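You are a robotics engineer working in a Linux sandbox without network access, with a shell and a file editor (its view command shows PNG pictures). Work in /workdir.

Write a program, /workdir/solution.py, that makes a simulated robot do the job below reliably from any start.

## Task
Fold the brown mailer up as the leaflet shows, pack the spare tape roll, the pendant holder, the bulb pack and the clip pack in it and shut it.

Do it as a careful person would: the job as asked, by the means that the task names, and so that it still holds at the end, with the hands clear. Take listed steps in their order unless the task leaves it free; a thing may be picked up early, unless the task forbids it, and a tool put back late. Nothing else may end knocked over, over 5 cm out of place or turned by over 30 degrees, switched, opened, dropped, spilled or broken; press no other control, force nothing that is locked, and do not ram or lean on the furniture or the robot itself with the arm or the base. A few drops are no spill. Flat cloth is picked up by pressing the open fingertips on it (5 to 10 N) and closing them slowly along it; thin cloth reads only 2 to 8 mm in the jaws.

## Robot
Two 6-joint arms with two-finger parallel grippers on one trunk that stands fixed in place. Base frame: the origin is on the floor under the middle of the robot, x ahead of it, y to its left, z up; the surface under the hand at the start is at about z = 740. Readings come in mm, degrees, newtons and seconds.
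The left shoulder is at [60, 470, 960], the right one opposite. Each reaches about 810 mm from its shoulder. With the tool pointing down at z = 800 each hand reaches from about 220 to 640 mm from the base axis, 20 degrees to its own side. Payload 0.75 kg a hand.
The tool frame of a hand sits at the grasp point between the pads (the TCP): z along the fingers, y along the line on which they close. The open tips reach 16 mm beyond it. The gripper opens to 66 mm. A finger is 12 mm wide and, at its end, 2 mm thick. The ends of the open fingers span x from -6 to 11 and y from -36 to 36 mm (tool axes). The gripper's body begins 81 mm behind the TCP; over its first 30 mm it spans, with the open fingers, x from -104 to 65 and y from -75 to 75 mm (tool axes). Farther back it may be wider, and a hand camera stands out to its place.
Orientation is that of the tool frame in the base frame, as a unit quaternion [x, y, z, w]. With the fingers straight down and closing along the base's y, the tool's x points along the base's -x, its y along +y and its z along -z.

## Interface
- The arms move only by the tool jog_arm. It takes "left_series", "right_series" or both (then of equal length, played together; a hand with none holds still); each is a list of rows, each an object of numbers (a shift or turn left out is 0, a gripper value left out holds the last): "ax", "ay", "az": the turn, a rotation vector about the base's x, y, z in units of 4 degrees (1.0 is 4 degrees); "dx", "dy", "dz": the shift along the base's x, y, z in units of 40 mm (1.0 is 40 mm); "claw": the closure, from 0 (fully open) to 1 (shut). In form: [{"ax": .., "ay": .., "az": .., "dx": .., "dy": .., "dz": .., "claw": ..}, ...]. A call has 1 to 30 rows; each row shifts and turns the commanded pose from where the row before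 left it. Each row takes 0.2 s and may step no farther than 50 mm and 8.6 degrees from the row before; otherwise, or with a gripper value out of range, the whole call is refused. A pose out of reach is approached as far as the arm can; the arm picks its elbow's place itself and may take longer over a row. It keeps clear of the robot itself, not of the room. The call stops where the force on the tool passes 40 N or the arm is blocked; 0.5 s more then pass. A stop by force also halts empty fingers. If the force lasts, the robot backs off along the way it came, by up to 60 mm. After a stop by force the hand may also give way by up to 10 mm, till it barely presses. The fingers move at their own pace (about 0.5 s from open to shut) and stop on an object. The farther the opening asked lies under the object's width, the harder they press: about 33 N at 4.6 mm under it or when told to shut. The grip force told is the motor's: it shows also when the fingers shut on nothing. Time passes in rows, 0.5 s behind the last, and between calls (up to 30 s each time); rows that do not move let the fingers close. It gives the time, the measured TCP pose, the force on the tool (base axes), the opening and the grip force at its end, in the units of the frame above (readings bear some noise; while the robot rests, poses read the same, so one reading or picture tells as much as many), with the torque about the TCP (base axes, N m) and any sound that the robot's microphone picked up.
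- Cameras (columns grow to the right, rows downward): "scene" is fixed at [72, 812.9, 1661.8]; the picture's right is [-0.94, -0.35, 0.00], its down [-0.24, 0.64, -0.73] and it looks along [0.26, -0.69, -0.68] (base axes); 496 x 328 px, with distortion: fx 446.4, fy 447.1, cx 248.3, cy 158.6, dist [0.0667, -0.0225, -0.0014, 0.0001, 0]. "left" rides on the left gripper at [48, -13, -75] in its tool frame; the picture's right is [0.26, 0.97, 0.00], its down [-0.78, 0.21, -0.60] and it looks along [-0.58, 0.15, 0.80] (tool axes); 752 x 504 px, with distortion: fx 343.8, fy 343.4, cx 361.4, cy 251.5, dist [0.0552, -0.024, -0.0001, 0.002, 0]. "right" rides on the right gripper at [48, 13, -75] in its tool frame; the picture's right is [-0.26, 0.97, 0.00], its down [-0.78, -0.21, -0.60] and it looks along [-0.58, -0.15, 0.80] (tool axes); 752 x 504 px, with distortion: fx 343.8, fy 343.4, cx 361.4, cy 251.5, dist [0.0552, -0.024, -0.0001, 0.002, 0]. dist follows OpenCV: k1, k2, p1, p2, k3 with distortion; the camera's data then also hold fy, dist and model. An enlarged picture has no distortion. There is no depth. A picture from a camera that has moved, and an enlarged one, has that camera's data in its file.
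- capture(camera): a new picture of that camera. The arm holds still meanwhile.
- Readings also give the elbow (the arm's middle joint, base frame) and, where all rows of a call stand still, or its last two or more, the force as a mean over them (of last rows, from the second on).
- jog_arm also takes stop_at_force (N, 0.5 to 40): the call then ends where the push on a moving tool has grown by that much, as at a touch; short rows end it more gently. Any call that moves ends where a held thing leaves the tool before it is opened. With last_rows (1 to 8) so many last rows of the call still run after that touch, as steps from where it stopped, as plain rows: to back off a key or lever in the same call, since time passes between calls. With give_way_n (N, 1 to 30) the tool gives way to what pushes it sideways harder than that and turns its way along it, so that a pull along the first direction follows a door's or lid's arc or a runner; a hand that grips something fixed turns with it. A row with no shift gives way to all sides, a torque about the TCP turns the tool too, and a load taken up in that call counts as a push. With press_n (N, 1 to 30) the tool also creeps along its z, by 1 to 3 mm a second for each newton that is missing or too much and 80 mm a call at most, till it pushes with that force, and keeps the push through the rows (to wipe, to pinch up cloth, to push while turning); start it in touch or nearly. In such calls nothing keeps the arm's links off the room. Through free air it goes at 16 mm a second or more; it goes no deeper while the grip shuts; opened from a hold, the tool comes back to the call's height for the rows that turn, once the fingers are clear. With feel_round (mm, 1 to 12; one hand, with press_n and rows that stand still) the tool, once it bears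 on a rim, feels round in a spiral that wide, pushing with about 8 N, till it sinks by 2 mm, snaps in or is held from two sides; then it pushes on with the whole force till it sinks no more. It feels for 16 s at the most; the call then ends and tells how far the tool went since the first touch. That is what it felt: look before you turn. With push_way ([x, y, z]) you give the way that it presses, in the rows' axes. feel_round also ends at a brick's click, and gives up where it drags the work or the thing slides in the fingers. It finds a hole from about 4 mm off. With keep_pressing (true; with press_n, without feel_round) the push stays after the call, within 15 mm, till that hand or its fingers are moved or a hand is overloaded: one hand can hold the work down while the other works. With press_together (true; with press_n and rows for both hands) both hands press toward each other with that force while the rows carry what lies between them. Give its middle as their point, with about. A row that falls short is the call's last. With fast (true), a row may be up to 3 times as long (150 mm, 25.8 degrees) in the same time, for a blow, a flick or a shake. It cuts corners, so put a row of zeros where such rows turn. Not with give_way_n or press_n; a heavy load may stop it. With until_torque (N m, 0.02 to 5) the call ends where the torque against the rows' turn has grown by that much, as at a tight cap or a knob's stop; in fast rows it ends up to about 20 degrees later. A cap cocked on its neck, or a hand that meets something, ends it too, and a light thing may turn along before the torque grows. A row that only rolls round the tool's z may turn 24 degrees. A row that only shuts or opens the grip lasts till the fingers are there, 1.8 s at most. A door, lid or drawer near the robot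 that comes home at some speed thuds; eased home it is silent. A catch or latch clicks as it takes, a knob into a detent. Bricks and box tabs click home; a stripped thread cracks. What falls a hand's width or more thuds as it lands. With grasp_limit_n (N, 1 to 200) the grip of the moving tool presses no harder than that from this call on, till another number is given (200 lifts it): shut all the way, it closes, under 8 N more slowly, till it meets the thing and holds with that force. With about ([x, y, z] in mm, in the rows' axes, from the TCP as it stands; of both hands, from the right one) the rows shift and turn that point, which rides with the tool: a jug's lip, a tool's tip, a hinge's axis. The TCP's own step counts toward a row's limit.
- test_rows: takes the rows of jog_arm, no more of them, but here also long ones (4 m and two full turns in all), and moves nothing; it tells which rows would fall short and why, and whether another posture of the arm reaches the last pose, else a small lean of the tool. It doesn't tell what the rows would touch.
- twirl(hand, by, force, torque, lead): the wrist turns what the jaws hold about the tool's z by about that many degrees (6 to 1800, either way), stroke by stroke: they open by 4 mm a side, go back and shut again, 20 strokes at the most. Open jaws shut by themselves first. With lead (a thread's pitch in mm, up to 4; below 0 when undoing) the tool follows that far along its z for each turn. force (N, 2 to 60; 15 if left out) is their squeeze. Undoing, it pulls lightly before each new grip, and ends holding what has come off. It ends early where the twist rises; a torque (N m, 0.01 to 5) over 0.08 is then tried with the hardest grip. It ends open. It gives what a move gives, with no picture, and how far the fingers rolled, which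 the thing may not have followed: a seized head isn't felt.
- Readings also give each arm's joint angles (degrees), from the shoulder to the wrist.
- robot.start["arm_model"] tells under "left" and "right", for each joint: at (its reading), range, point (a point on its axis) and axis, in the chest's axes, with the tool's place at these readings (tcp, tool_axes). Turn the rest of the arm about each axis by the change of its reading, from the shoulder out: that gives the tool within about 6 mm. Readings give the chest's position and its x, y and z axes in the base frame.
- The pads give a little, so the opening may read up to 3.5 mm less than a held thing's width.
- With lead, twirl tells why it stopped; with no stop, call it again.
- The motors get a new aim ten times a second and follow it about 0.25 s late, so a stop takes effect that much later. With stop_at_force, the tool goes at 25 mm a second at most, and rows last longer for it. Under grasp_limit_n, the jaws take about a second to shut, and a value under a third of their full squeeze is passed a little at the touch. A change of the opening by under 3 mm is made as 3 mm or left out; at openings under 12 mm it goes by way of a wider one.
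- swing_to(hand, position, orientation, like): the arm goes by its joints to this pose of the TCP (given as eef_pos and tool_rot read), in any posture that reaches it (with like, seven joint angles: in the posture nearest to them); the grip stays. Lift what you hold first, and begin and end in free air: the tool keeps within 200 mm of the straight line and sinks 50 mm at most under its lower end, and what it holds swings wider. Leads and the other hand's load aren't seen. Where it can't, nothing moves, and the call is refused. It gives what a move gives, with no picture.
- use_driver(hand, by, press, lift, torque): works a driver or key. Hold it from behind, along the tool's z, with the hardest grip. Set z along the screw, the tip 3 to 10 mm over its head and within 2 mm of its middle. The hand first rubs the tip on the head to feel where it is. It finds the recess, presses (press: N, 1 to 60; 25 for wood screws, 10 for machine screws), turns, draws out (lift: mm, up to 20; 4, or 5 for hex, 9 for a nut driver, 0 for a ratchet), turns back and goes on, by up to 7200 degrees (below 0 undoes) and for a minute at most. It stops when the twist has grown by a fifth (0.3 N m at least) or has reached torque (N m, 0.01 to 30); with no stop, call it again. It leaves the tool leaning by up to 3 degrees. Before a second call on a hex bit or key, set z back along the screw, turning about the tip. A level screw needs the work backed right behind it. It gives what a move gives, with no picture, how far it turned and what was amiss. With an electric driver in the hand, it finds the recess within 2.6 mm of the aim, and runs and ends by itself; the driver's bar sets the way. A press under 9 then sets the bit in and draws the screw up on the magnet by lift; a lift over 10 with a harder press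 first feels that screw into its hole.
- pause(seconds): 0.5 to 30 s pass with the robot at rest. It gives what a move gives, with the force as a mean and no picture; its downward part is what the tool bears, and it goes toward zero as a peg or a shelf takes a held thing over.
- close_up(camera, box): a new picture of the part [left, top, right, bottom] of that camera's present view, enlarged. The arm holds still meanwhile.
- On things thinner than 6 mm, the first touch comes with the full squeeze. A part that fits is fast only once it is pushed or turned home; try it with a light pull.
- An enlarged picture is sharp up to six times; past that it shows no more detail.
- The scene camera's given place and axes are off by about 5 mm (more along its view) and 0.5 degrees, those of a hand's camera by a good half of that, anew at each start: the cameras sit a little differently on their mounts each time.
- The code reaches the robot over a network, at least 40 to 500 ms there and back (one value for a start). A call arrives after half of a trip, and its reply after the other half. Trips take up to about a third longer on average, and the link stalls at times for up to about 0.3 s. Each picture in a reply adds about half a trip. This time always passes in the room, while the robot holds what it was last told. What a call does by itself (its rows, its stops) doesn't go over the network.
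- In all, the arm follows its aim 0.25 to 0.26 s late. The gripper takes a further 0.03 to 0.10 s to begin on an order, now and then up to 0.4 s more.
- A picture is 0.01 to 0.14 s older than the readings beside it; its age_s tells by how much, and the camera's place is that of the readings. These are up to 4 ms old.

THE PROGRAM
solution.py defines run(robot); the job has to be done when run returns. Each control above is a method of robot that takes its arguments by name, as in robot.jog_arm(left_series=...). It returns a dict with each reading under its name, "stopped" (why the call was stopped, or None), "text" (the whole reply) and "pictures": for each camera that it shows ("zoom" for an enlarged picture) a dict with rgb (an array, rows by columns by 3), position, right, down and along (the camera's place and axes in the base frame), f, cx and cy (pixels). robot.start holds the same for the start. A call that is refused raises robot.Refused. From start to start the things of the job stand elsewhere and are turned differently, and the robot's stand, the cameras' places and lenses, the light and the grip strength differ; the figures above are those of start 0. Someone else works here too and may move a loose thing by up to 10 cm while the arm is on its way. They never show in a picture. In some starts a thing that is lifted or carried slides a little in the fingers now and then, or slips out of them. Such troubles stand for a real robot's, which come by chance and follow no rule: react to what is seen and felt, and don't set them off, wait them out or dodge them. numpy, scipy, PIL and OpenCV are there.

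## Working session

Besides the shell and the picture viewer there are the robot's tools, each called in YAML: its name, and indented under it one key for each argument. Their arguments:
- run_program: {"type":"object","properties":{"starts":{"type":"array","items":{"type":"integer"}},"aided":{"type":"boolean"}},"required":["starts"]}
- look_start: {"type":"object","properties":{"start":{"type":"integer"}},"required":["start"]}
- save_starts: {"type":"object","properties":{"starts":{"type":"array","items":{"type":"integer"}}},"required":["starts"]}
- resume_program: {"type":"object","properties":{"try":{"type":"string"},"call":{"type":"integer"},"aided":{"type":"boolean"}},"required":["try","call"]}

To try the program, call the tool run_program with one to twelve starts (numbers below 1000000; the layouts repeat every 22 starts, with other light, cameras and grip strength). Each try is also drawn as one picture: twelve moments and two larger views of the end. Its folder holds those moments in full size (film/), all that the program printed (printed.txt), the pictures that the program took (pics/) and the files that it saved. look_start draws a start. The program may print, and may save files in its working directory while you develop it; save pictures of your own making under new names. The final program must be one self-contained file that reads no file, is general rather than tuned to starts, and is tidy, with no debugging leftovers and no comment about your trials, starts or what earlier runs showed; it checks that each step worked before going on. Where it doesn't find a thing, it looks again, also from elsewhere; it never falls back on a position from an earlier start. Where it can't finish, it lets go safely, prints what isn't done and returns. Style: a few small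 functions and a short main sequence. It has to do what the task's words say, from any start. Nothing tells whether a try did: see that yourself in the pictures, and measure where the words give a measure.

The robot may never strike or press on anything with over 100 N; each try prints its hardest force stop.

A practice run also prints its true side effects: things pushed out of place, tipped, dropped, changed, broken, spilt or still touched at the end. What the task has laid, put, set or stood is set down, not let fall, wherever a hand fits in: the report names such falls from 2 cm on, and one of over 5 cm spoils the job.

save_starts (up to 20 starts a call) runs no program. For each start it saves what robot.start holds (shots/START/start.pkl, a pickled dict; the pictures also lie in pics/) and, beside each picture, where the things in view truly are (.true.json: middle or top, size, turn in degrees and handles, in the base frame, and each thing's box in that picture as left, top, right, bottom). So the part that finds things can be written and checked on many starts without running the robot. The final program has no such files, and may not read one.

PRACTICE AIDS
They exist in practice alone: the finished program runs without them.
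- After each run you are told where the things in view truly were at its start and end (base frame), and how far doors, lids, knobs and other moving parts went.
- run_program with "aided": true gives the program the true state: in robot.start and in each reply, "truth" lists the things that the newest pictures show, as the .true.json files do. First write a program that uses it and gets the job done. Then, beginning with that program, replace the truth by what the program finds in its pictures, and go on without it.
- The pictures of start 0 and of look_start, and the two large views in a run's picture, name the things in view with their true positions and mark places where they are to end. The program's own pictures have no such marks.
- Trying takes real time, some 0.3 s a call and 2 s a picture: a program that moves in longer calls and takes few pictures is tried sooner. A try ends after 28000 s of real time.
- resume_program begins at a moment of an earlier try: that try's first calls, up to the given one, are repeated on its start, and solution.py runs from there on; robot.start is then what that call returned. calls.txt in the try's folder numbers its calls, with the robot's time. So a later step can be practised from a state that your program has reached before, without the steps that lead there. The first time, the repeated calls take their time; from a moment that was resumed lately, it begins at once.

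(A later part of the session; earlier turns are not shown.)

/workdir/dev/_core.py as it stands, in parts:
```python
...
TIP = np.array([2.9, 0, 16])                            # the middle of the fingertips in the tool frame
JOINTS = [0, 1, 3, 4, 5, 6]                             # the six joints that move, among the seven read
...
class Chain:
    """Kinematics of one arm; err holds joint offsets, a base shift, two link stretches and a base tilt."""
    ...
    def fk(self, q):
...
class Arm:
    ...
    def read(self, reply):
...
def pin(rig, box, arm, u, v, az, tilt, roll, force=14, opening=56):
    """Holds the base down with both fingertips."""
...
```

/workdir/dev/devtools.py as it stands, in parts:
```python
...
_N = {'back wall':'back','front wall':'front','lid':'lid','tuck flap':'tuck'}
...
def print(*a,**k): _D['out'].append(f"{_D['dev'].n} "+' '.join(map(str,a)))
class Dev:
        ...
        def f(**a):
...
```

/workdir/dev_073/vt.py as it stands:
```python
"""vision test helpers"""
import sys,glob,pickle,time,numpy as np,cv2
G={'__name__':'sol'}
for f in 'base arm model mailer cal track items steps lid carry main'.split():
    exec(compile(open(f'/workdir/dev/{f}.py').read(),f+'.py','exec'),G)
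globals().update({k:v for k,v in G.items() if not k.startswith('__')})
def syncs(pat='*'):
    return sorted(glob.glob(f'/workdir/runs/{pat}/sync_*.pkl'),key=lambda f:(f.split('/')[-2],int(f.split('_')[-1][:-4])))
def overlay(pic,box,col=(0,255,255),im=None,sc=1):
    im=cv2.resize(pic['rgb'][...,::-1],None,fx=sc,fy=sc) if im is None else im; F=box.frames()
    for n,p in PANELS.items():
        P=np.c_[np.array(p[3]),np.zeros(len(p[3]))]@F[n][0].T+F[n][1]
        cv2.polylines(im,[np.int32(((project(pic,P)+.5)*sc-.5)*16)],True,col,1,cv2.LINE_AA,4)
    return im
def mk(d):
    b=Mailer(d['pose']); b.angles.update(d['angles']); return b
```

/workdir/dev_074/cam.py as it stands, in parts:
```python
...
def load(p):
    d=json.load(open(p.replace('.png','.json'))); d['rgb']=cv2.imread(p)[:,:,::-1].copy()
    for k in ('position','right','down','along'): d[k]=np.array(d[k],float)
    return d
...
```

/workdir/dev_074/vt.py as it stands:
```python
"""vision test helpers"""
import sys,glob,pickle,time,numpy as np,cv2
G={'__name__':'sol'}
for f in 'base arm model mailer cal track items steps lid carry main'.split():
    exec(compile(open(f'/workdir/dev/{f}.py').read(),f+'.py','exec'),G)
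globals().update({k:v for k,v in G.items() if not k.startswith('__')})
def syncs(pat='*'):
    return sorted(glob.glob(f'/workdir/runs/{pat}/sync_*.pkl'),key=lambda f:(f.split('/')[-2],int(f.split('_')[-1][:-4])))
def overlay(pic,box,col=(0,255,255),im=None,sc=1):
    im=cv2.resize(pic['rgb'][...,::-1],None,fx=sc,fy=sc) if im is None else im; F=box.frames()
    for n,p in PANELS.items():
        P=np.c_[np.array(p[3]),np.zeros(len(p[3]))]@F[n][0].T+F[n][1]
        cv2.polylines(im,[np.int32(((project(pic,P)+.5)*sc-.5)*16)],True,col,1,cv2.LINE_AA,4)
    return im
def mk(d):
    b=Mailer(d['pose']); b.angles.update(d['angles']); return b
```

```bash
cd /workdir; grep -v "item \|heard" runs/077_start219/dev.txt | cut -c1-420 | sed -n 1,200p
```

```text
22 cal left True (9, np.float64(1.1248690819013252)) [ -0.   -0.5  -0.1  -2.4  -0.8   0.4   4.4 -24.8  -2.1  -0.5   0.4   0.3   0.3]
39 cal right True (8, np.float64(0.8578834627250617)) [ -0.4  -0.3   0.    3.1   2.6   0.3  29.5 -28.9   1.7   0.8   1.4   0.1   0.3]
47 find_mailer 2 342 [328  31   3] e [-4.7  7.5  0.9]
125 fold_tray 2 363 [328  29   3] e [-4.   5.9  0.6]
146 centre 2 366 [342  31   1] e [-2.8  6.8  0.9]
165 lift_flap 2 396 [343  31   2] e [-3.6  7.4  1.1] innerL=4(9)
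184 lift_flap 2 413 [347  29   0] e [-3.5  6.3  0.6] innerL=4(9) innerR=2(8)
203 lift_flap 2 401 [347  29   2] e [-3.7  7.8  0.8] bearL=15 innerR=2(8)
244 turn 1 269 [350  31   6] e [-3.4  5.5  1. ] back=70 bearL=-13 bearR=-2
276 fold_wall 2 506 [342  33   8] e [-2.8  7.6  0.8] back=101 bearL=-46 innerR=2(6) bearR=-45
297 centre 2 539 [382   2  -1] e [-2.3  7.3  0.9] back=96 innerL=4(9) innerR=2(7)
316 lift_flap 2 526 [384   4   1] e [-2.6  9.9  0.6] fearL=21
355 turn 1 309 [375   8  -2] e [-1.2  7.2  0.7] front=73 bearL=-44? fearL=-6 fearR=-2
387 fold_wall 2 762 [383   7  -4] e [-2.   7.7  1. ] front=96 fearL=-43 fearR=-43
440 fold_ears 2 712 [385  -2  -8] e [-2.5  5.   0.7] front=81 back=83 bearL=81 fearL=86
461 centre 2 681 [389   0  -2] e [-2.4  7.2  0.9] innerL=3(9) innerR=2(7) fearR=-40(-44)
514 fold_ears 2 881 [395   9   4] e [-2.5  8.7  1. ] front=79 back=84 bearR=80 fearR=90
543 square_walls 2 803 [394   6   4] e [-3.6  6.2  0.7] front=91 back=92
568 fold 1 342 [396   6   4] e [-1.2  7.2  0.7] front=84 back=88 outerL=33? topL=0 innerL=11
599 fold_side 2 793 [399   4   4] e [-2.7  7.8  0.8] front=87 back=88 outerL=88 topL=78 innerL=104(99)
617 fold_side 2 825 [394   3   5] e [-3.3  7.7  0.9] innerL=92(86)
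644 fold 1 454 [397   0   5] e [-1.5  7.4  1. ] front=87 back=88 outerR=33? topR=3(1) innerR=7(9)
676 fold_side 2 769 [396   1   6] e [-3.3  7.   0.9] front=89 back=89 outerR=87(90) topR=85(81) innerR=102(99)
694 fold_side 2 872 [394   0   4] e [-2.5  7.2  0.9] innerR=91(86)
718 centre 2 765 [380  -4   2] e [-2.8  7.5  0.9] innerR=92(86)
745 pack 2 747 [378   1   1] e [-2.9  9.1  0.7] innerR=93(86)
776 pack 2 773 [378   1   1] e [-3.2  9.3  0.9] innerR=94(86)
803 pack 2 747 [378   1   1] e [-3.   8.9  1. ] innerR=95(86)
832 pack 2 769 [378   1   1] e [-3.3  8.4  1.1] innerR=95(86)
858 crease 2 929 [380   0   2] e [-2.4  6.1  0.8] lid=2 tuck=57 innerR=95(86)
884 crease 2 948 [381   1   2] e [-2.3  5.3  0.6] lid=1 innerR=94(86) wingR=96
908 crease 2 970 [384   3   2] e [-2.9  9.5  1.3] lid=-0 wingL=97 innerR=95(87) bearR=95(90) fearR=95(90)
937 shut 2 689 [397  -4   1] e [-1.7  8.5  0.8] lid=49 tuck=44 innerR=95(87) bearR=95(90) fearR=95(90)
958 centre 2 713 [415 -35   5] e [-2.2  8.5  1.1] tuck=55(58) innerR=95(87) bearR=95(90) fearR=96(90)
981 centre 2 748 [446 -68   5] e [-2.2 10.   1.1] innerR=95(87) bearR=95(90) fearR=96(90)
1005 centre 2 737 [ 481 -101    4] e [-1.1 11.   0.8] innerR=95(87) bearR=96(90) fearR=95(90)
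1029 centre 2 683 [ 516 -136    2] e [-0.7  9.6  0.9] outerL=89 innerR=95(87) bearR=95(90) fearR=95(90)
1031 sliding the mailer into place: the left hand cannot reach [471. -48. 825.]
1046 centre 2 701 [ 520 -149    5] e [-0.3  7.5  1. ] innerR=95(87) bearR=95(90)
1047 sliding the mailer into place: the left hand cannot reach [449. -66. 851.]
1061 centre 2 719 [ 519 -149    5] e [-0.6  8.1  1.1] innerR=95(87) bearR=94(90)
1062 sliding the mailer into place: the left hand cannot reach [449. -65. 851.]
1076 centre 2 660 [ 518 -149    5] e [-1.4  7.8  0.6] innerR=95(87) bearR=95(90)
1077 sliding the mailer into place: the left hand cannot reach [449. -65. 851.]
1091 centre 2 694 [ 519 -149    5] e [-1.3  7.8  0.7] innerR=96(87) bearR=95(90)
1092 sliding the mailer into place: the left hand cannot reach [449. -65. 851.]
1106 centre 2 724 [ 519 -149    5] e [-1.   7.5  0.7] innerR=96(87) bearR=94(90)
1107 sliding the mailer into place: the left hand cannot reach [449. -65. 851.]
1121 centre 2 720 [ 519 -150    5] e [-0.5  7.2  0.8] innerR=97(87) bearR=94(90)
1122 sliding the mailer into place: the left hand cannot reach [449. -66. 851.]
1136 centre 2 656 [ 519 -150    5] e [-1.3  7.2  0.7] outerR=94(90) innerR=97(87) bearR=95(90)
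1137 sliding the mailer into place: the left hand cannot reach [449. -66. 851.]
1151 centre 2 639 [ 519 -151    5] e [-0.9  5.6  0.6] outerR=95(90) innerR=97(87) bearR=96(90)
1151 shutting the lid: sliding the mailer into place
1165 shut 2 655 [ 520 -151    5] e [0.2 5.9 0.9] lid=49 tuck=58 outerL=85(90) outerR=95(90) innerR=98(87) bearR=96(90) fearR=96(90)
1166 sliding the mailer into place: the left hand cannot reach [450. -67. 851.]
1180 centre 2 714 [ 520 -151    5] e [-0.1  5.9  0.9] outerR=94(90) topR=87(92) innerR=98(87) bearR=95(90) fearR=94(90)
1181 sliding the mailer into place: the left hand cannot reach [449. -67. 851.]
1195 centre 2 738 [ 519 -149    5] e [-0.7  8.1  0.8] topR=86(92) innerR=98(87)
1196 sliding the mailer into place: the left hand cannot reach [449. -65. 851.]
1210 centre 2 710 [ 520 -150    5] e [-0.   6.6  0.8] innerL=98(93) topR=86(92) innerR=99(87) bearR=94(90)
1211 sliding the mailer into place: the left hand cannot reach [450. -66. 851.]
1225 centre 2 714 [ 520 -149    5] e [0.6 7.9 1.1] innerL=98(93) topR=86(92) innerR=99(87)
1226 sliding the mailer into place: the left hand cannot reach [450. -65. 851.]
1240 centre 2 728 [ 519 -149    5] e [-1.   7.6  1. ] innerL=98(93) topR=85(92) innerR=99(87)
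1241 sliding the mailer into place: the left hand cannot reach [448. -66. 851.]
1255 centre 2 672 [ 518 -151    5] e [-1.5  6.1  0.5] innerL=98(93) topR=85(92) innerR=100(87) bearR=94(90)
1256 sliding the mailer into place: the left hand cannot reach [449. -66. 851.]
1270 centre 2 709 [ 520 -150    5] e [0.1 6.5 0.9] innerL=99(93) outerR=94(90) topR=84(92) innerR=100(87) bearR=95(90)
1271 sliding the mailer into place: the left hand cannot reach [450. -67. 851.]
1285 centre 2 717 [ 519 -150    5] e [-0.4  6.5  0.9] innerL=99(93) topR=84(92) innerR=100(87) bearR=94(90)
1286 sliding the mailer into place: the left hand cannot reach [449. -67. 851.]
1300 centre 2 749 [ 520 -150    5] e [0.1 7.4 0.9] innerL=101(93) topR=83(92) innerR=101(87)
1301 sliding the mailer into place: the left hand cannot reach [450. -66. 851.]
1315 centre 2 701 [ 519 -150    5] e [-0.4  7.2  0.8] innerL=101(93) outerR=94(90) topR=83(92) innerR=102(87) bearR=94(90)
1316 sliding the mailer into place: the left hand cannot reach [449. -66. 851.]
1330 centre 2 757 [ 520 -149    5] e [0.2 8.3 1.1] innerL=102(93) topR=82(92) innerR=102(87)
1331 sliding the mailer into place: the left hand cannot reach [450. -65. 851.]
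1345 centre 2 635 [ 517 -150    5] e [-2.4  6.5  0.4] innerL=101(93) topR=82(92) innerR=102(87)
1345 shutting the lid: sliding the mailer into place
1359 shut 2 616 [ 519 -153    5] e [-0.5  4.3  0.5] lid=48 tuck=60 innerL=102(93) outerR=96(90) topR=82(92) innerR=103(87) bearR=95(90)
1360 sliding the mailer into place: the left hand cannot reach [450. -68. 851.]
1374 centre 2 628 [ 518 -153    5] e [-1.3  4.4  0.4] innerL=103(93) outerR=96(90) topR=82(92) innerR=104(87) bearR=95(90) fearR=95(90)
1375 sliding the mailer into place: the left hand cannot reach [449. -68. 851.]
1389 centre 2 683 [ 519 -151    5] e [-0.6  6.1  0.7] outerL=85(90) innerL=103(93) outerR=95(90) topR=82(92) innerR=104(87) bearR=96(90) fearR=95(90)
1390 sliding the mailer into place: the left hand cannot reach [449. -67. 851.]
1404 centre 2 755 [ 519 -150    5] e [-0.5  6.5  0.7] innerL=104(93) topR=81(92) innerR=104(87) bearR=95(90)
1405 sliding the mailer into place: the left hand cannot reach [449. -66. 851.]
1419 centre 2 784 [ 519 -149    5] e [-0.8  7.7  0.8] innerL=104(93) topR=80(92) innerR=103(87) bearR=94(90)
1420 sliding the mailer into place: the left hand cannot reach [449. -65. 851.]
1434 centre 2 691 [ 519 -151    5] e [-1.2  5.9  0.5] innerL=103(93) outerR=94(90) topR=80(92) innerR=104(87) bearR=95(90)
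1435 sliding the mailer into place: the left hand cannot reach [449. -67. 851.]
1449 centre 2 756 [ 520 -150    5] e [0.3 7.2 0.8] innerL=104(93) topR=79(92) innerR=104(87) bearR=94(90)
1450 sliding the mailer into place: the left hand cannot reach [450. -66. 851.]
1464 centre 2 751 [ 520 -151    5] e [-0.2  6.2  0.9] innerL=104(93) topR=78(92) innerR=105(87) bearR=95(90)
1465 sliding the mailer into place: the left hand cannot reach [449. -67. 851.]
1479 centre 2 758 [ 519 -149    5] e [-0.7  7.5  0.8] innerL=104(93) topR=78(92) innerR=105(87)
1480 sliding the mailer into place: the left hand cannot reach [449. -65. 851.]
1494 centre 2 748 [ 519 -151    5] e [-1.2  6.2  0.7] innerL=104(93) topR=77(92) innerR=105(87) bearR=94(90)
1495 sliding the mailer into place: the left hand cannot reach [449. -67. 851.]
1509 centre 2 764 [ 520 -150    5] e [0.3 6.8 0.8] innerL=105(93) topR=77(92) innerR=106(87)
1510 sliding the mailer into place: the left hand cannot reach [450. -66. 851.]
1524 centre 2 739 [ 519 -150    5] e [-0.6  6.8  0.7] innerL=105(93) topR=76(92) innerR=106(87)
1525 sliding the mailer into place: the left hand cannot reach [449. -66. 851.]
1539 centre 2 760 [ 520 -150    5] e [0.1 7.1 0.8] innerL=105(93) topR=76(92) innerR=106(87)
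1539 shutting the lid: sliding the mailer into place
1553 shut 2 742 [ 520 -149    5] e [-0.1  7.6  0.8] lid=47 tuck=60 innerL=105(93) topR=75(92) innerR=107(87) bearR=94(90)
1559 Gave up (shutting the lid). Not done: shutting the lid.
```

```bash
cd /workdir; cat dev/lid.py dev/lg.py
```

```text
# ---------------------------------------------------------------- folding the lid

def clamp_pose(box, arm, u, v):
    return box.hand(arm, u, v, 104, -90, 53)


def fold_wing(rig, box, arm):
    """Pushes a wing round with one finger, the other being behind the lid, and squeezes it flat on the lid."""
    wing = 'wing' + arm.letter
    back = box.local(box.on('lid', 167, 0, 0))[0]

    def pose(angle, gap=1.5):
        turn, shift = box.frames(**{wing: angle})[wing]
        r = np.interp(angle, [60, 90], [38, 31])                # at last well short of the wing's edge
        u, v, _ = box.local(turn @ [177, (82.1 + r) * arm.side, -gap] + shift)
        u -= np.interp(angle, [0, 30, 65, 100], [0, 7, 7, 0])   # the lid gives way
        opening = max(back + np.interp(angle, [100, 150], [8, 2]) - u, 8)
        box.angles[wing] = angle  # dev
        force = turn[:, 2] * moment(101, angle) / 38 * np.interp(angle, [120, 150], [1, 0])
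        return *clamp_pose(box, arm, u + opening / 2, abs(v)), force, opening

    rig.grip([arm], 8)
    p, R, *_ = pose(0, 26)
    rig.swing(arm, p - 60 * R[:, 2], R)
    rig.move({arm: [(p, R), pose(0, 12), pose(15, 5)] + [pose(a) for a in np.linspace(30, 90, 5)]},
             speed=60, relax=False)
    rig.move({arm: [pose(a) for a in np.linspace(105, 150, 4)]}, speed=50, relax=False)
    rig.move({arm: [(*clamp_pose(box, arm, back - 2, 50), 0 * Z, 0)]}, speed=30)
    rig.call('pause', seconds=1)
    p, R = clamp_pose(box, arm, back - 22, 54)
    rig.move({arm: [(p, R, 0 * Z, 66), (p, R), (p - 110 * R[:, 2], R)]})
    box.angles[wing] = 96


def fold_tuck(rig, box, arm, top=118, r=36):
    """Grips the tuck flap by its faces and turns it over its crease."""
    hold = box.frames(back=90, lid=0, tuck=0)['tuck'][0].T @ box.aim(arm, -90, 60, 180)

    def pose(angle, load=0):
        turn, shift = box.frames(tuck=angle)['tuck']
        p = turn @ [224.2 + r, 52 * arm.side, 0] + shift
        box.angles['tuck'] = angle  # dev
        return p, turn @ hold, unit(box.on('lid', 114.5, 52 * arm.side, 0) - p) * load

    first = box.angles['tuck']
    p, R, _ = pose(first)
    rig.grip([arm], 44)
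    rig.swing(arm, p - 70 * R[:, 2], R)
    rig.move({arm: [(p, R)]})
    rig.settle(arm)
    rig.grip([arm], 0)
    rig.move({arm: [pose(a, min(a / 20, 2.5)) for a in np.linspace(first, top, 10)]}, speed=60, relax=False)
    rig.move({arm: [pose(a) for a in np.linspace(top - 10, 60, 5)]}, speed=60)
    rig.grip([arm], 30)
    p, R, _ = pose(60)
    rig.move({arm: [(p - 70 * R[:, 2], R)]})
    box.angles['tuck'] = 59


def pin_side(rig, box, arm):
    """Holds the mailer down by the top of a side wall, with the blunt corners of both fingertips."""
    p, R = touching(*box.hand(arm, 0, 89.5, 62, -90, 62))
    rig.grip([arm], 56)
    rig.swing(arm, p - 50 * R[:, 2] + 40 * Z, R)
    press(rig, {arm: (p, R, box.way(0, -1.5 * arm.side, -9))})


def shut_lid(rig, box, arm, v=50):
    """Draws the lid down by its tuck flap, bends the flap in between both fingers and pushes the lid home."""
    first, rest = box.angles['lid'], box.angles['tuck']
    ahead = box.way(1, 0)
    hand = lambda tilt, lean=22: rot(np.cross(Z, ahead), -tilt) @ box.aim(arm, -90, lean)

    def pose(lid, tuck, reach=33, opening=None, gap=3.5):
        box.angles.update(lid=lid, tuck=tuck)  # dev
        front, rear = box.on('tuck', 224.2 + reach, v, -gap, lid=lid, tuck=tuck), box.on('lid', 196, v, -3.5, lid=lid)
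        span = rear - front
        tilt = max(np.degrees(np.arctan2(span[2], span @ ahead)), 0)
        opening = opening or np.linalg.norm(span)
        panels = box.frames(lid=lid, tuck=tuck)
        force = panels['lid'][0][:, 2] * moment(166, max(lid, 0)) / 90 + panels['tuck'][0][:, 2] * (tuck - rest) / 33
        return *finger(front, hand(tilt, np.interp(lid, [5, 45], [42, 22])), opening, -ahead), force, opening

    def on_lid(lid, tilt, opening, force):
        return *finger(box.on('lid', 196, v, -3.5, lid=lid), hand(tilt), opening, ahead), -force * Z, opening

    rig.grip([arm], 20)
    p, R, *_ = pose(first, rest, 8, 20, 14)
    rig.swing(arm, p + 40 * Z, R)
    rig.move({arm: [(p, R)]})
    rig.settle(arm)
    rig.move({arm: [pose(lid, rest + 2, 10, 20) for lid in np.linspace(first, 49, 6)]}, speed=50, relax=False)
    for poses in ([pose(50, rest + 8)], [pose(52, 85), pose(54, 100), pose(56, 116)], [pose(63, 116), pose(71, 111)],
                  [on_lid(72, 20, 50, 2), on_lid(74, 0, 56, 2)], [on_lid(82, 0, 56, 3)], [on_lid(92, 0, 56, 6)]):
        rig.move({arm: poses}, speed=30, relax=False)
        arm.follows(21, 'the lid is caught')
    box.angles.update(lid=90, tuck=90)
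    lift(rig, arm, to=130)
"""lg.py RUN START a b hand [angles...]: calls with true angles, fingertip lag"""
import sys; sys.path.insert(0,'/workdir/dev')
from vt import *
exec(open('/workdir/dev/devtools.py').read().split("_D={")[0])
run=f'/workdir/runs/{sys.argv[1]}_start{sys.argv[2]}'; a,b=int(sys.argv[3]),int(sys.argv[4]); h={'l':'left','r':'right'}[sys.argv[5][0]]; names=sys.argv[6:]
ck=sorted(glob.glob(run+'/ck_*.pkl'),key=os.path.getmtime)[-1]; A=pickle.load(open(ck,'rb'))[4][h=='right']; ch=Chain.__new__(Chain); ch.__dict__.update(A['true'])
i=lambda v:str(np.round(v).astype(int).tolist()).replace(' ','')
for n,k,arg,o in pickle.load(open(run+'/log.pkl','rb')):
    if a<=n<=b and h+'_opening' in o and (h+'_series' in arg or arg.get('hand')==h or k=='pause'):
        p,R=ch.fk(np.array(o[h+'_joint angles'])[JOINTS])[:2]; p=p+R@TIP; T=o.get('truth',[]); ang={_N[t['name'][13:]]:t['now'] for t in T if 'now' in t}; m=[t for t in T if t['name']=='brown mailer']
        w=[x for x in o['where'] if x.split(':')[0] not in('move','swing','command','grip','settle','carry')]
        print(n,w[-1] if w else '',k[:3],len(arg.get(h+'_series',[])),i(p-[0,0,740]),'lag',i(p-o['goal'][h][0]),'op',o[h+'_opening'],'F',i(o[h+'_force']),f"M{i(m[0]['centre'][:2])}{m[0]['yaw']+90:.0f}t{m[0]['tilt']}" if m else '',*[f'{x}={ang[x]:.0f}' for x in names if x in ang],(o['stopped'] or '')[11:60])
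```

```bash
cd /workdir; python3 dev/lg.py 077 219 908 937 r lid tuck wingL wingR; echo; python3 dev/lg.py 077 219 908 985 l lid tuck wingL; grep -n "^9[0-9][0-9] " runs/077_start219/dev.txt | cut -c1-200; for s in 218 221; do grep -v "item \|heard" runs/077_start$s/dev.txt | cut -c1-150 | tail -8; done
```

```text
908 park:868 swi 0 [330,-430,261] lag [10,-260,11] op 65.6 F [5,1,0] M[387,-7]1t0 wingL=96 wingR=96 
914 shut_lid:1307 jog 1 [328,-432,261] lag [-2,-2,1] op 20.2 F [4,1,0] M[387,-7]1t0 lid=-0 tuck=58 wingL=96 wingR=96 
915 shut_lid:1309 swi 0 [447,55,228] lag [117,485,-32] op 20.2 F [-6,-6,-2] M[387,-8]1t0 lid=-0 tuck=58 wingL=96 wingR=96 
916 shut_lid:1310 jog 4 [447,56,189] lag [0,1,3] op 20.2 F [0,0,0] M[387,-8]1t0 lid=-0 tuck=58 wingL=96 wingR=96 
917 shut_lid:1311 jog 3 [448,56,190] lag [1,1,5] op 20.2 F [4,3,1] M[387,-8]1t0 lid=-0 tuck=58 wingL=96 wingR=96 
918 shut_lid:1311 jog 3 [448,55,189] lag [0,0,4] op 20.2 F [-5,-5,-2] M[387,-8]1t0 lid=-0 tuck=58 wingL=96 wingR=96 
919 shut_lid:1311 jog 3 [447,54,186] lag [-1,-1,0] op 20.2 F [-1,0,-1] M[387,-8]1t0 lid=-0 tuck=58 wingL=96 wingR=96 
920 shut_lid:1312 jog 17 [349,50,133] lag [-4,-1,2] op 20.4 F [2,3,3] M[387,-8]1t0 lid=50 tuck=59 wingL=96 wingR=96 
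921 shut_lid:1315 jog 3 [346,53,122] lag [-3,2,5] op 55.8 F [2,0,5] M[387,-8]1t0 lid=49 tuck=62 wingL=96 wingR=96 
922 shut_lid:1315 jog 6 [359,47,95] lag [5,-5,-2] op 38.6 F [0,3,4] M[400,-13]-2t0 lid=63 tuck=92 wingL=96 wingR=96 
923 shut_lid:1315 jog 5 [354,47,75] lag [7,-4,0] op 41.5 F [0,2,3] M[405,-14]-3t0 lid=74 tuck=81 wingL=96 wingR=96 
924 shut_lid:1315 jog 7 [333,49,83] lag [1,-2,-1] op 57.0 F [-4,-6,2] M[400,-12]-1t0 lid=78 tuck=58 wingL=96 wingR=96 
925 shut_lid:1315 jog 2 [330,48,72] lag [1,-3,-1] op 57.0 F [2,1,5] M[399,-12]-1t0 lid=84 tuck=57 wingL=96 wingR=96 
926 shut_lid:1315 jog 3 [330,48,68] lag [2,-2,9] op 56.4 F [-2,-5,16] M[399,-12]-1t0 lid=87 tuck=38 wingL=96 wingR=96 
927 lift:863 jog 6 [327,49,128] lag [-1,-1,-2] op 56.8 F [-2,-1,-2] M[397,-11]0t0 lid=54 tuck=46 wingL=96 wingR=96 
928 park:868 swi 0 [330,-431,262] lag [2,-481,132] op 56.8 F [5,1,2] M[398,-13]0t0 lid=49 tuck=46 wingL=96 wingR=96 
933 watch:900 jog 1 [328,-432,261] lag [-2,-2,1] op 65.8 F [4,0,1] M[398,-13]0t0 lid=49 tuck=46 wingL=96 wingR=96 
934 watch:901 swi 0 [321,-170,250] lag [-9,260,-10] op 65.8 F [-3,-3,-1] M[398,-13]0t0 lid=49 tuck=46 wingL=96 wingR=96 
937 park:868 swi 0 [330,-430,261] lag [10,-260,11] op 65.8 F [5,2,1] M[398,-13]0t0 wingL=96 wingR=96 

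909 pin_side:1284 jog 1 [329,430,262] lag [-1,0,2] op 55.4 F [4,-2,0] M[387,-7]1t0 wingL=96 
910 pin_side:1285 swi 0 [377,136,129] lag [47,-294,-131] op 55.4 F [1,0,3] M[387,-7]1t0 lid=-0 tuck=58 wingL=96 
911 press:907 jog 5 [380,92,73] lag [0,0,-1] op 55.4 F [2,-1,-2] M[387,-7]1t0 lid=-0 tuck=58 wingL=96 
912 press:908 jog 3 [381,92,74] lag [0,0,0] op 55.4 F [3,-1,-2] M[387,-7]1t0 lid=-0 tuck=58 wingL=96 
913 press:909 jog 4 [376,94,60] lag [-4,2,-5] op 55.4 F [-4,8,15] M[387,-7]1t0 lid=-0 tuck=58 wingL=96 
929 unpin:949 jog 12 [354,262,115] lag [1,1,0] op 55.4 F [2,0,0] M[398,-13]0t0 lid=49 tuck=46 wingL=96 
930 watch:900 jog 1 [355,262,115] lag [1,1,0] op 65.5 F [3,0,-1] M[398,-13]0t0 lid=49 tuck=46 wingL=96 
931 watch:901 swi 0 [321,170,252] lag [-33,-91,137] op 65.5 F [1,0,-4] M[398,-13]0t0 lid=49 tuck=46 wingL=96 
936 park:868 swi 0 [330,430,262] lag [10,260,12] op 65.5 F [6,-3,1] M[398,-13]0t0 lid=49 tuck=46 wingL=96 
938 hold_side:1205 jog 1 [328,431,262] lag [-2,1,2] op 29.6 F [6,-1,3] M[398,-13]0t0 wingL=96 
939 hold_side:1206 swi 0 [333,85,111] lag [3,-345,-149] op 29.6 F [-3,5,2] M[397,-19]3t0 lid=50 tuck=49 wingL=96 
940 hold_side:1207 jog 5 [363,86,74] lag [0,1,2] op 29.6 F [0,2,0] M[411,-32]3t0 lid=52 tuck=58 wingL=96 
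941 hold_side:1208 jog 3 [363,85,74] lag [-1,0,2] op 29.6 F [-1,3,0] M[411,-34]3t0 lid=51 tuck=58 wingL=96 
942 hold_side:1208 jog 3 [363,84,73] lag [0,-1,1] op 29.6 F [0,0,-2] M[412,-35]3t0 lid=50 tuck=58 wingL=96 
943 hold_side:1209 jog 4 [390,86,42] lag [-1,0,6] op 29.6 F [-2,2,2] M[417,-44]4t0 lid=49 tuck=58 wingL=95 
944 hold_side:1210 jog 1 [391,86,43] lag [0,0,7] op 0.0 F [-1,2,0] M[417,-44]4t0 lid=49 tuck=58 wingL=95 
945 hold_side:1213 jog 4 [374,88,39] lag [2,0,3] op 0.0 F [1,-3,1] M[417,-44]4t0 lid=49 tuck=58 wingL=95 
946 hold_side:1214 jog 3 [373,87,39] lag [1,-1,3] op 0.0 F [0,1,0] M[417,-44]4t0 lid=49 tuck=58 wingL=95 
947 hold_side:1214 jog 3 [371,87,36] lag [-1,0,0] op 0.0 F [-2,4,1] M[417,-44]4t0 lid=49 tuck=58 wingL=95 
948 leave_side:1218 jog 1 [372,87,37] lag [0,-1,1] op 29.9 F [-1,3,0] M[417,-44]4t0 lid=49 tuck=58 wingL=95 
949 leave_side:1220 jog 6 [319,86,101] lag [-1,0,-2] op 29.9 F [2,-1,0] M[417,-44]4t0 lid=49 tuck=58 wingL=95 
950 park:868 swi 0 [330,429,262] lag [11,344,159] op 29.9 F [6,-1,2] M[417,-44]4t0 lid=49 tuck=58 wingL=95 
951 watch:900 jog 1 [329,430,262] lag [-1,0,2] op 66.0 F [4,0,0] M[417,-44]4t0 lid=49 tuck=58 wingL=95 
952 watch:901 swi 0 [321,170,250] lag [-9,-260,-10] op 66.0 F [-5,4,-2] M[417,-44]4t0 lid=49 tuck=58 wingL=95 
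957 park:868 swi 0 [330,429,262] lag [10,259,12] op 66.0 F [7,-1,2] M[417,-44]4t0 lid=49 tuck=58 wingL=95 
959 hold_side:1205 jog 1 [329,430,262] lag [-1,0,2] op 29.9 F [5,-1,1] M[417,-44]4t0 lid=49 tuck=58 wingL=95 
960 hold_side:1206 swi 0 [346,49,112] lag [16,-381,-148] op 29.9 F [-2,8,2] M[418,-48]5t0 lid=50 tuck=58 wingL=95 
961 hold_side:1207 jog 5 [378,51,76] lag [1,-1,5] op 29.9 F [2,-1,1] M[437,-62]3t0 lid=53 tuck=63 wingL=95 
962 hold_side:1208 jog 3 [377,51,75] lag [0,-1,3] op 29.9 F [0,1,0] M[437,-63]4t0 lid=53 tuck=62 wingL=95 
963 hold_side:1208 jog 3 [377,51,73] lag [0,-1,1] op 29.9 F [1,-2,1] M[438,-64]4t0 lid=52 tuck=61 wingL=95 
964 hold_side:1208 jog 3 [376,52,73] lag [0,0,1] op 29.9 F [-2,6,0] M[438,-64]4t0 lid=51 tuck=60 wingL=95 
965 hold_side:1208 jog 3 [376,52,71] lag [0,0,0] op 29.9 F [-1,4,-1] M[438,-65]4t0 lid=49 tuck=59 wingL=95 
966 hold_side:1209 jog 4 [404,54,38] lag [0,0,2] op 29.9 F [-3,6,0] M[448,-78]4t0 lid=49 tuck=59 wingL=95 
967 hold_side:1210 jog 1 [405,55,39] lag [1,0,3] op 0.0 F [-1,1,0] M[448,-78]4t0 lid=49 tuck=59 wingL=95 
968 hold_side:1213 jog 7 [373,86,36] lag [1,-2,0] op 0.0 F [2,-4,-1] M[448,-78]4t0 lid=49 tuck=59 wingL=95 
969 hold_side:1214 jog 3 [373,86,37] lag [1,-2,1] op 0.0 F [2,-2,-1] M[448,-78]4t0 lid=49 tuck=59 wingL=95 
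970 hold_side:1214 jog 3 [372,87,36] lag [0,-1,0] op 0.0 F [2,-3,-1] M[448,-78]4t0 lid=49 tuck=59 wingL=95 
971 leave_side:1218 jog 1 [372,87,36] lag [0,0,0] op 29.9 F [1,-2,-1] M[448,-78]4t0 lid=49 tuck=59 wingL=95 
972 leave_side:1220 jog 6 [319,86,102] lag [-1,0,-1] op 29.9 F [2,-3,-2] M[448,-78]4t0 lid=49 tuck=59 wingL=95 
973 park:868 swi 0 [330,430,262] lag [11,344,159] op 29.9 F [6,-1,1] M[448,-78]4t0 lid=49 tuck=59 
974 watch:900 jog 1 [329,429,262] lag [-1,-1,2] op 66.0 F [4,-2,1] M[448,-78]4t0 lid=49 tuck=59 
975 watch:901 swi 0 [321,170,249] lag [-9,-260,-11] op 66.0 F [-3,5,-2] M[448,-78]4t0 lid=49 tuck=59 wingL=95 
980 park:868 swi 0 [330,429,262] lag [10,259,12] op 66.0 F [6,-2,1] M[448,-78]4t0 lid=49 tuck=59 wingL=95 
982 hold_side:1205 jog 1 [329,431,262] lag [-1,1,2] op 29.9 F [4,-1,1] M[448,-78]4t0 lid=49 tuck=59 
983 hold_side:1206 swi 0 [376,15,113] lag [46,-415,-147] op 29.9 F [-4,8,0] M[449,-82]5t0 lid=50 tuck=59 wingL=95 
984 hold_side:1207 jog 5 [406,18,74] lag [-1,-1,3] op 29.9 F [-2,2,0] M[468,-95]3t0 lid=54 tuck=64 wingL=95 
985 hold_side:1208 jog 3 [407,18,75] lag [0,-1,3] op 29.9 F [-2,3,0] M[468,-95]3t0 lid=53 tuck=64 wingL=95 
48:908 crease 2 970 [384   3   2] e [-2.9  9.5  1.3] lid=-0 wingL=97 innerR=95(87) bearR=95(90) fearR=95(90)
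49:937 shut 2 689 [397  -4   1] e [-1.7  8.5  0.8] lid=49 tuck=44 innerR=95(87) bearR=95(90) fearR=95(90)
50:958 centre 2 713 [415 -35   5] e [-2.2  8.5  1.1] tuck=55(58) innerR=95(87) bearR=95(90) fearR=96(90)
51:981 centre 2 748 [446 -68   5] e [-2.2 10.   1.1] innerR=95(87) bearR=95(90) fearR=96(90)
794 pack 2 838 [380  -3   2] e [ 0.9 -7.3 -0.4]
824 pack 2 827 [380  -3   2] e [ 1.  -7.6 -0.3]
854 crease 2 920 [382  -5   3] e [ 0.5 -7.4 -0.5] lid=2 tuck=56 bearR=94(90)
878 crease 2 961 [385  -5   4] e [ 1.8 -7.4 -0.6] lid=1 topL=94(89) bearR=96(90) fearR=94(90) wingR=98
904 crease 2 1005 [388  -6   3] e [ 0.7 -7.1 -0.2] lid=2 topL=94(89) bearL=95(90) wingL=99 bearR=97(90) fearR=96(90)
927 centre 2 973 [380  -3   2] e [ 0.7 -6.8 -0.5] topL=94(88) bearL=96(90) bearR=97(90) fearR=96(90)
957 shut 2 791 [380  -4   2] e [ 0.9 -7.6 -0.6] lid=92 tuck=83(88) topL=95(88) bearL=96(90) bearR=98(90) fearR=97(90)
957 The mailer is folded, packed and shut.
784 pack 2 880 [381  -3   2] e [-2.5  1.   0.2] innerR=91(86)
812 pack 2 870 [380  -3   2] e [-3.   1.2  0.4] innerR=91(86)
843 crease 2 960 [381  -4   3] e [-2.7  1.   0.3] lid=2 tuck=57(59) innerR=90(86) bearR=95(90)
870 crease 2 991 [386  -4   4] e [-2.6  1.   0.5] lid=0 bearR=96(90) fearR=95(90) wingR=99(96)
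897 crease 2 1034 [390  -4   3] e [-2.4  1.6  0.5] lid=1 wingL=98 fearR=97(90)
921 centre 2 1040 [381  -3   2] e [-2.5  1.1  0.2] bearR=97(90) fearR=97(90)
954 shut 2 803 [381  -3   2] e [-2.1  1.8  0.1] lid=94 tuck=85(88) fearR=98(90)
954 The mailer is folded, packed and shut.
```

View /workdir/runs/077_start219/film.png

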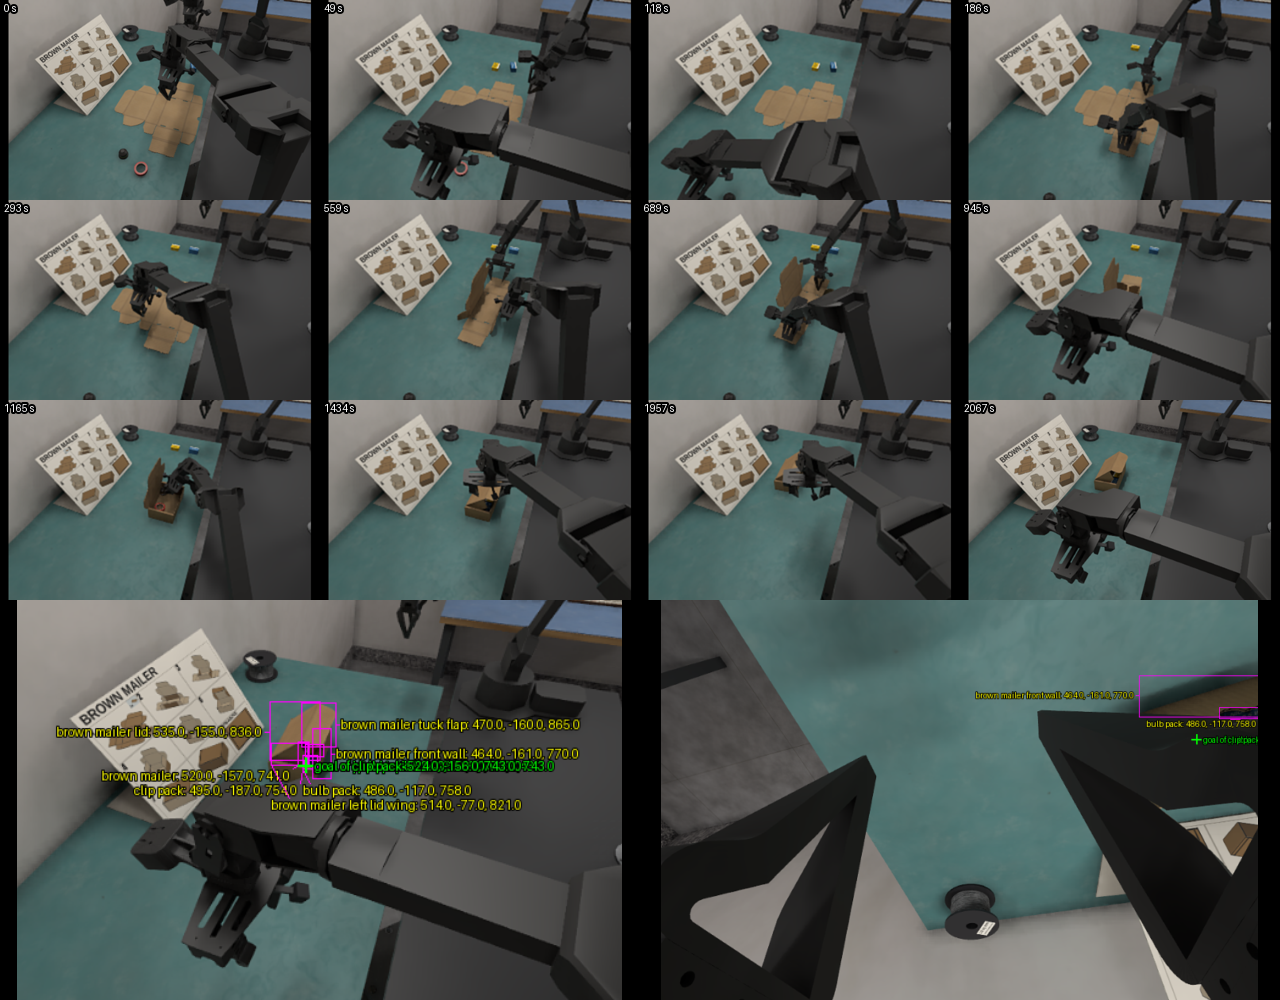

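```bash
cd /workdir; cat > dev/shut.py <<'E'
"""shut.py PATTERN: box shift, lid and tuck through shut_lid, with both hands' lag"""
import sys; sys.path.insert(0,'/workdir/dev')
from vt import *
import os
exec(open('/workdir/dev/devtools.py').read().split("_D={")[0])
i=lambda v:','.join(str(int(x)) for x in np.round(v))
for run in sorted(glob.glob(f'/workdir/runs/{sys.argv[1]}_start*')):
    if not os.path.exists(run+'/log.pkl'): continue
    cks=sorted(glob.glob(run+'/ck_*.pkl'),key=lambda f:int(f.split('_')[-1][:-4])); ch={}
    if not cks: continue
    for h,A in zip(('left','right'),pickle.load(open(cks[-1],'rb'))[4]): ch[h]=Chain.__new__(Chain); ch[h].__dict__.update(A['true'])
    def tip(o,h): p,R=ch[h].fk(np.array(o[h+'_joint angles'])[JOINTS])[:2]; return p+R@TIP
    rows=[];m0=None;pin=None
    for n,k,arg,o in pickle.load(open(run+'/log.pkl','rb')):
        w=[x.split(':')[0] for x in o['where']]; T=o.get('truth',[]); m=[t for t in T if t['name']=='brown mailer']
        if 'pin_side' in w and k=='jog_arm': pin=(tip(o,'left'),tip(o,'left')-o['goal']['left'][0],o['left_force']); m0=np.r_[m[0]['centre'][:2],m[0]['yaw']] if m else m0; rows.append(None)
        if 'shut_lid' in w and 'settle' not in w and k=='jog_arm' and m:
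            ang={_N[t['name'][13:]]:t['now'] for t in T if 'now' in t}
            rows.append(f"L{ang.get('lid',-99):.0f}T{ang.get('tuck',-99):.0f} M{i(np.r_[m[0]['centre'][:2],m[0]['yaw']]-m0)} p{i(tip(o,'left')-pin[0])} r{i(tip(o,'right')-o['goal']['right'][0])}")
            if 'lift' in w: print(run[14:],'pin',i(pin[1]),'F',i(pin[2]),'|',' | '.join(rows[-7:-4]+[rows[-1].split(' p')[0]]))
E
python3 dev/shut.py '07[0-7]'
```

```text
070_start100 pin -5,-1,0 F -2,2,16 | L43T70 M0,0,0 p0,-1,0 r-3,3,5 | L51T120 M0,0,0 p0,-1,0 r3,0,2 | L64T121 M0,0,0 p1,0,0 r6,-1,6 | L91T88 M0,0,0
070_start101 pin -2,-2,2 F -1,2,18 | L46T69 M0,0,0 p0,-1,0 r-3,3,4 | L57T116 M0,0,0 p0,-1,0 r1,1,2 | L69T115 M1,0,0 p0,0,0 r2,-1,3 | L91T88 M1,0,0
070_start102 pin -4,-2,1 F -3,3,18 | L46T69 M0,0,0 p1,-1,1 r-5,3,2 | L55T116 M0,0,0 p1,-1,1 r0,0,2 | L67T115 M0,0,0 p1,0,1 r2,0,5 | L91T88 M0,0,0
070_start103 pin -5,-1,0 F -2,2,18 | L48T68 M0,0,0 p0,-1,1 r-4,2,2 | L58T118 M0,0,0 p1,-1,1 r1,0,3 | L67T118 M0,0,0 p2,-1,1 r5,-1,5 | L92T88 M1,1,0
070_start104 pin 0,0,1 F 2,1,15 | L45T68 M0,0,0 p-1,0,-1 r-3,3,5 | L52T118 M0,0,0 p-1,0,-1 r3,-1,2 | L66T116 M0,0,0 p-1,0,-1 r4,-3,4 | L92T88 M0,0,0
070_start107 pin -4,-3,1 F 0,0,17 | L46T67 M0,0,0 p0,-1,0 r-3,2,5 | L58T116 M0,0,0 p0,-1,0 r1,0,3 | L68T114 M0,0,0 p1,0,0 r4,-1,5 | L91T88 M0,0,0
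070_start110 pin -4,-2,0 F -2,2,18 | L43T70 M0,0,0 p1,-2,0 r-3,2,3 | L54T118 M0,0,0 p1,-2,0 r2,0,2 | L66T117 M0,0,0 p2,-1,0 r5,-1,4 | L92T88 M0,0,0
070_start111 pin -3,-2,0 F -1,2,18 | L47T69 M0,0,0 p1,-1,1 r-3,2,1 | L56T116 M0,0,0 p1,-1,1 r2,-1,3 | L68T116 M0,0,0 p1,0,1 r4,-1,4 | L91T88 M0,0,0
070_start112 pin 0,-1,0 F 0,2,17 | L46T71 M0,0,0 p1,-1,0 r-3,3,4 | L52T119 M0,0,0 p1,-1,0 r3,-1,3 | L67T118 M0,0,0 p1,-1,0 r4,-2,4 | L91T88 M0,0,0
070_start113 pin -3,-1,1 F -2,3,18 | L47T67 M0,0,0 p1,-1,0 r-4,3,1 | L57T115 M0,0,0 p0,-1,0 r1,0,3 | L67T115 M0,0,0 p0,-1,0 r3,-1,3 | L91T88 M0,0,0
070_start114 pin 0,0,0 F 0,2,15 | L45T71 M0,0,0 p0,-1,0 r-3,4,5 | L54T121 M0,0,0 p0,-1,0 r1,0,2 | L65T121 M0,0,0 p0,-1,0 r5,-1,5 | L91T88 M0,-1,0
070_start115 pin -2,0,-2 F 0,2,15 | L46T68 M-1,0,0 p0,-1,0 r-4,3,2 | L56T119 M-1,0,0 p0,0,0 r2,0,5 | L67T118 M-1,0,0 p0,0,0 r4,-1,4 | L91T88 M-1,0,0
071_start105 pin -4,2,-3 F -1,3,13 | L46T67 M0,0,0 p1,0,0 r-3,2,4 | L56T115 M0,-1,0 p2,-1,0 r0,-2,0 | L67T116 M0,-1,0 p2,-1,0 r5,-3,4 | L91T88 M0,-1,0
071_start108 pin -1,0,1 F 1,1,16 | L44T69 M0,0,0 p0,-1,0 r-3,3,5 | L53T117 M0,0,0 p0,-1,0 r2,-1,2 | L66T116 M0,0,0 p0,-1,0 r3,-1,4 | L91T88 M0,0,0
071_start112 pin 0,-1,0 F 1,4,17 | L45T70 M0,0,0 p0,-1,0 r-4,2,4 | L53T119 M0,-1,0 p0,-1,0 r3,0,3 | L67T119 M0,-1,0 p0,-1,0 r3,-1,4 | L91T88 M0,-1,0
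071_start115 pin -1,0,-2 F 0,2,16 | L47T69 M0,0,0 p0,-1,0 r-3,2,5 | L58T116 M0,0,0 p0,-1,0 r0,1,3 | L68T116 M0,0,0 p0,-1,0 r4,0,5 | L92T88 M0,0,0
071_start116 pin -5,-3,0 F -2,3,18 | L46T68 M0,0,0 p0,-1,0 r-3,2,4 | L58T116 M0,0,0 p0,0,0 r0,1,0 | L69T115 M0,0,0 p1,0,0 r3,-1,2 | L91T88 M0,0,0
071_start117 pin -2,-2,0 F -1,2,16 | L46T68 M0,0,0 p-1,0,-1 r-3,2,2 | L56T115 M0,0,0 p-1,0,-1 r1,0,4 | L65T116 M1,0,0 p-1,0,-1 r4,-2,4 | L92T88 M1,0,0
071_start118 pin 0,0,1 F 0,2,18 | L45T70 M0,0,0 p0,0,-1 r-2,3,5 | L55T119 M0,0,0 p0,0,-1 r2,1,4 | L66T119 M0,0,0 p0,0,-1 r5,0,5 | L91T88 M0,0,0
071_start119 pin -1,-1,2 F 0,1,16 | L45T68 M0,0,0 p0,0,0 r-2,2,5 | L55T116 M0,0,0 p0,0,-1 r2,1,5 | L66T115 M0,0,0 p0,0,-1 r3,0,5 | L91T88 M0,0,0
071_start120 pin -2,1,-1 F 1,3,17 | L47T67 M0,0,0 p0,-1,1 r-3,3,5 | L60T116 M0,0,0 p0,-1,1 r0,1,0 | L67T119 M0,0,0 p0,-1,1 r5,-1,3 | L91T88 M0,0,0
071_start121 pin 0,0,1 F 0,2,17 | L46T67 M0,0,0 p0,-1,0 r-2,2,4 | L53T116 M0,0,0 p0,-1,0 r3,-1,2 | L66T115 M0,0,0 p0,-2,1 r5,-2,4 | L91T88 M0,0,0
072_start122 pin -1,-1,1 F -2,2,18 | L45T69 M0,0,0 p0,-1,1 r-2,2,4 | L54T116 M0,0,0 p1,-1,0 r2,0,2 | L67T116 M0,0,0 p1,-1,0 r5,-2,3 | L91T88 M0,0,0
072_start123 pin -1,0,0 F 0,2,16 | L45T69 M0,0,0 p1,0,0 r-3,2,3 | L53T118 M0,0,0 p0,0,0 r2,-1,2 | L64T116 M0,0,0 p0,0,0 r4,-2,4 | L91T88 M0,0,0
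072_start124 pin -2,-2,1 F -2,2,17 | L46T69 M0,0,0 p1,-1,1 r-3,3,4 | L55T116 M0,0,0 p1,-1,1 r1,0,3 | L70T112 M1,-1,0 p1,0,0 r2,-1,2 | L91T88 M1,-1,0
072_start125 pin -1,1,-1 F 1,3,17 | L45T68 M0,0,0 p0,-1,1 r-3,2,4 | L53T119 M0,0,0 p0,-1,1 r2,-1,3 | L67T118 M0,0,0 p0,-1,0 r4,-1,4 | L91T88 M0,0,0
072_start126 pin -3,-2,0 F -1,2,16 | L46T68 M0,0,0 p0,-1,0 r-3,2,2 | L56T114 M0,0,0 p0,-1,0 r1,0,3 | L66T115 M0,0,0 p1,0,0 r3,-1,3 | L92T88 M0,0,0
072_start127 pin -1,0,0 F -1,3,16 | L47T69 M0,0,0 p1,-1,0 r-4,3,0 | L56T118 M0,0,0 p1,-1,0 r1,0,0 | L66T116 M0,0,0 p1,-1,0 r4,-1,4 | L92T88 M0,0,0
072_start128 pin -1,-1,1 F 0,3,17 | L46T67 M0,0,0 p0,-1,0 r-3,2,3 | L55T116 M0,0,0 p0,-1,0 r1,1,5 | L66T117 M0,0,0 p0,-1,0 r5,-1,5 | L92T88 M0,0,0
072_start129 pin -3,-2,1 F -2,1,17 | L45T66 M0,0,0 p0,-1,0 r-2,2,4 | L54T117 M0,0,0 p0,0,0 r3,-2,0 | L66T117 M0,0,0 p0,0,0 r6,-2,3 | L91T88 M0,0,0
072_start130 pin -3,-1,1 F -3,2,17 | L44T68 M0,0,0 p0,-1,-1 r-2,2,5 | L56T116 M0,0,0 p0,-1,-1 r2,0,3 | L66T114 M0,0,0 p0,-1,-1 r4,0,5 | L92T88 M0,0,0
072_start131 pin -4,-3,2 F -2,2,17 | L42T64 M0,0,0 p0,-1,0 r-3,1,4 | L51T120 M0,0,0 p0,-1,0 r6,-3,3 | L65T119 M0,0,0 p1,0,0 r7,-3,4 | L91T88 M0,0,0
073_start112 pin -1,0,-1 F 0,3,17 | L46T70 M0,-1,0 p0,-1,0 r-3,2,4 | L54T116 M0,-1,0 p0,-1,0 r1,-1,2 | L69T116 M0,-1,0 p0,-1,0 r3,-1,3 | L91T88 M0,-1,0
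073_start118 pin -3,-3,1 F -2,2,18 | L46T68 M0,0,0 p0,0,0 r-2,2,5 | L54T116 M0,-1,0 p0,0,0 r2,0,5 | L68T114 M0,-1,0 p2,1,0 r3,-1,5 | L92T88 M0,-1,0
073_start123 pin -4,-2,1 F 0,1,16 | L46T67 M0,0,0 p0,-1,0 r-2,3,4 | L55T116 M0,0,0 p0,-1,0 r2,0,3 | L67T115 M1,0,0 p0,-1,0 r4,0,5 | L91T88 M0,0,0
073_start126 pin -1,0,0 F 0,2,17 | L46T66 M0,0,0 p1,0,0 r-3,2,3 | L56T116 M0,0,0 p1,0,0 r1,1,3 | L66T115 M0,0,0 p1,0,0 r4,0,5 | L91T88 M0,0,0
073_start131 pin -2,0,1 F -1,0,18 | L47T66 M0,0,0 p1,0,0 r-2,3,2 | L54T116 M0,0,0 p1,0,0 r4,0,4 | L67T116 M0,0,0 p1,0,0 r5,-1,5 | L91T88 M0,0,0
077_start218 pin -1,-1,1 F 1,1,16 | L46T68 M0,0,0 p0,0,-1 r-4,2,2 | L57T117 M0,0,0 p0,0,-1 r1,1,3 | L66T116 M0,0,0 p0,0,-1 r4,-1,3 | L91T88 M0,0,0
077_start219 pin -4,2,-5 F -4,8,15 | L49T62 M0,-1,0 p0,-1,-1 r-3,2,5 | L63T92 M13,-6,-3 p-4,0,-10 r5,-5,-2 | L74T81 M18,-7,-4 p-5,1,-11 r7,-4,0 | L54T46 M10,-4,-1
077_start221 pin -3,-3,2 F 0,2,19 | L45T69 M0,1,0 p-2,-2,0 r-2,3,5 | L54T116 M-1,0,0 p-2,-2,-1 r1,0,3 | L66T116 M-1,0,0 p0,0,-1 r4,0,7 | L91T88 M-1,0,0
```

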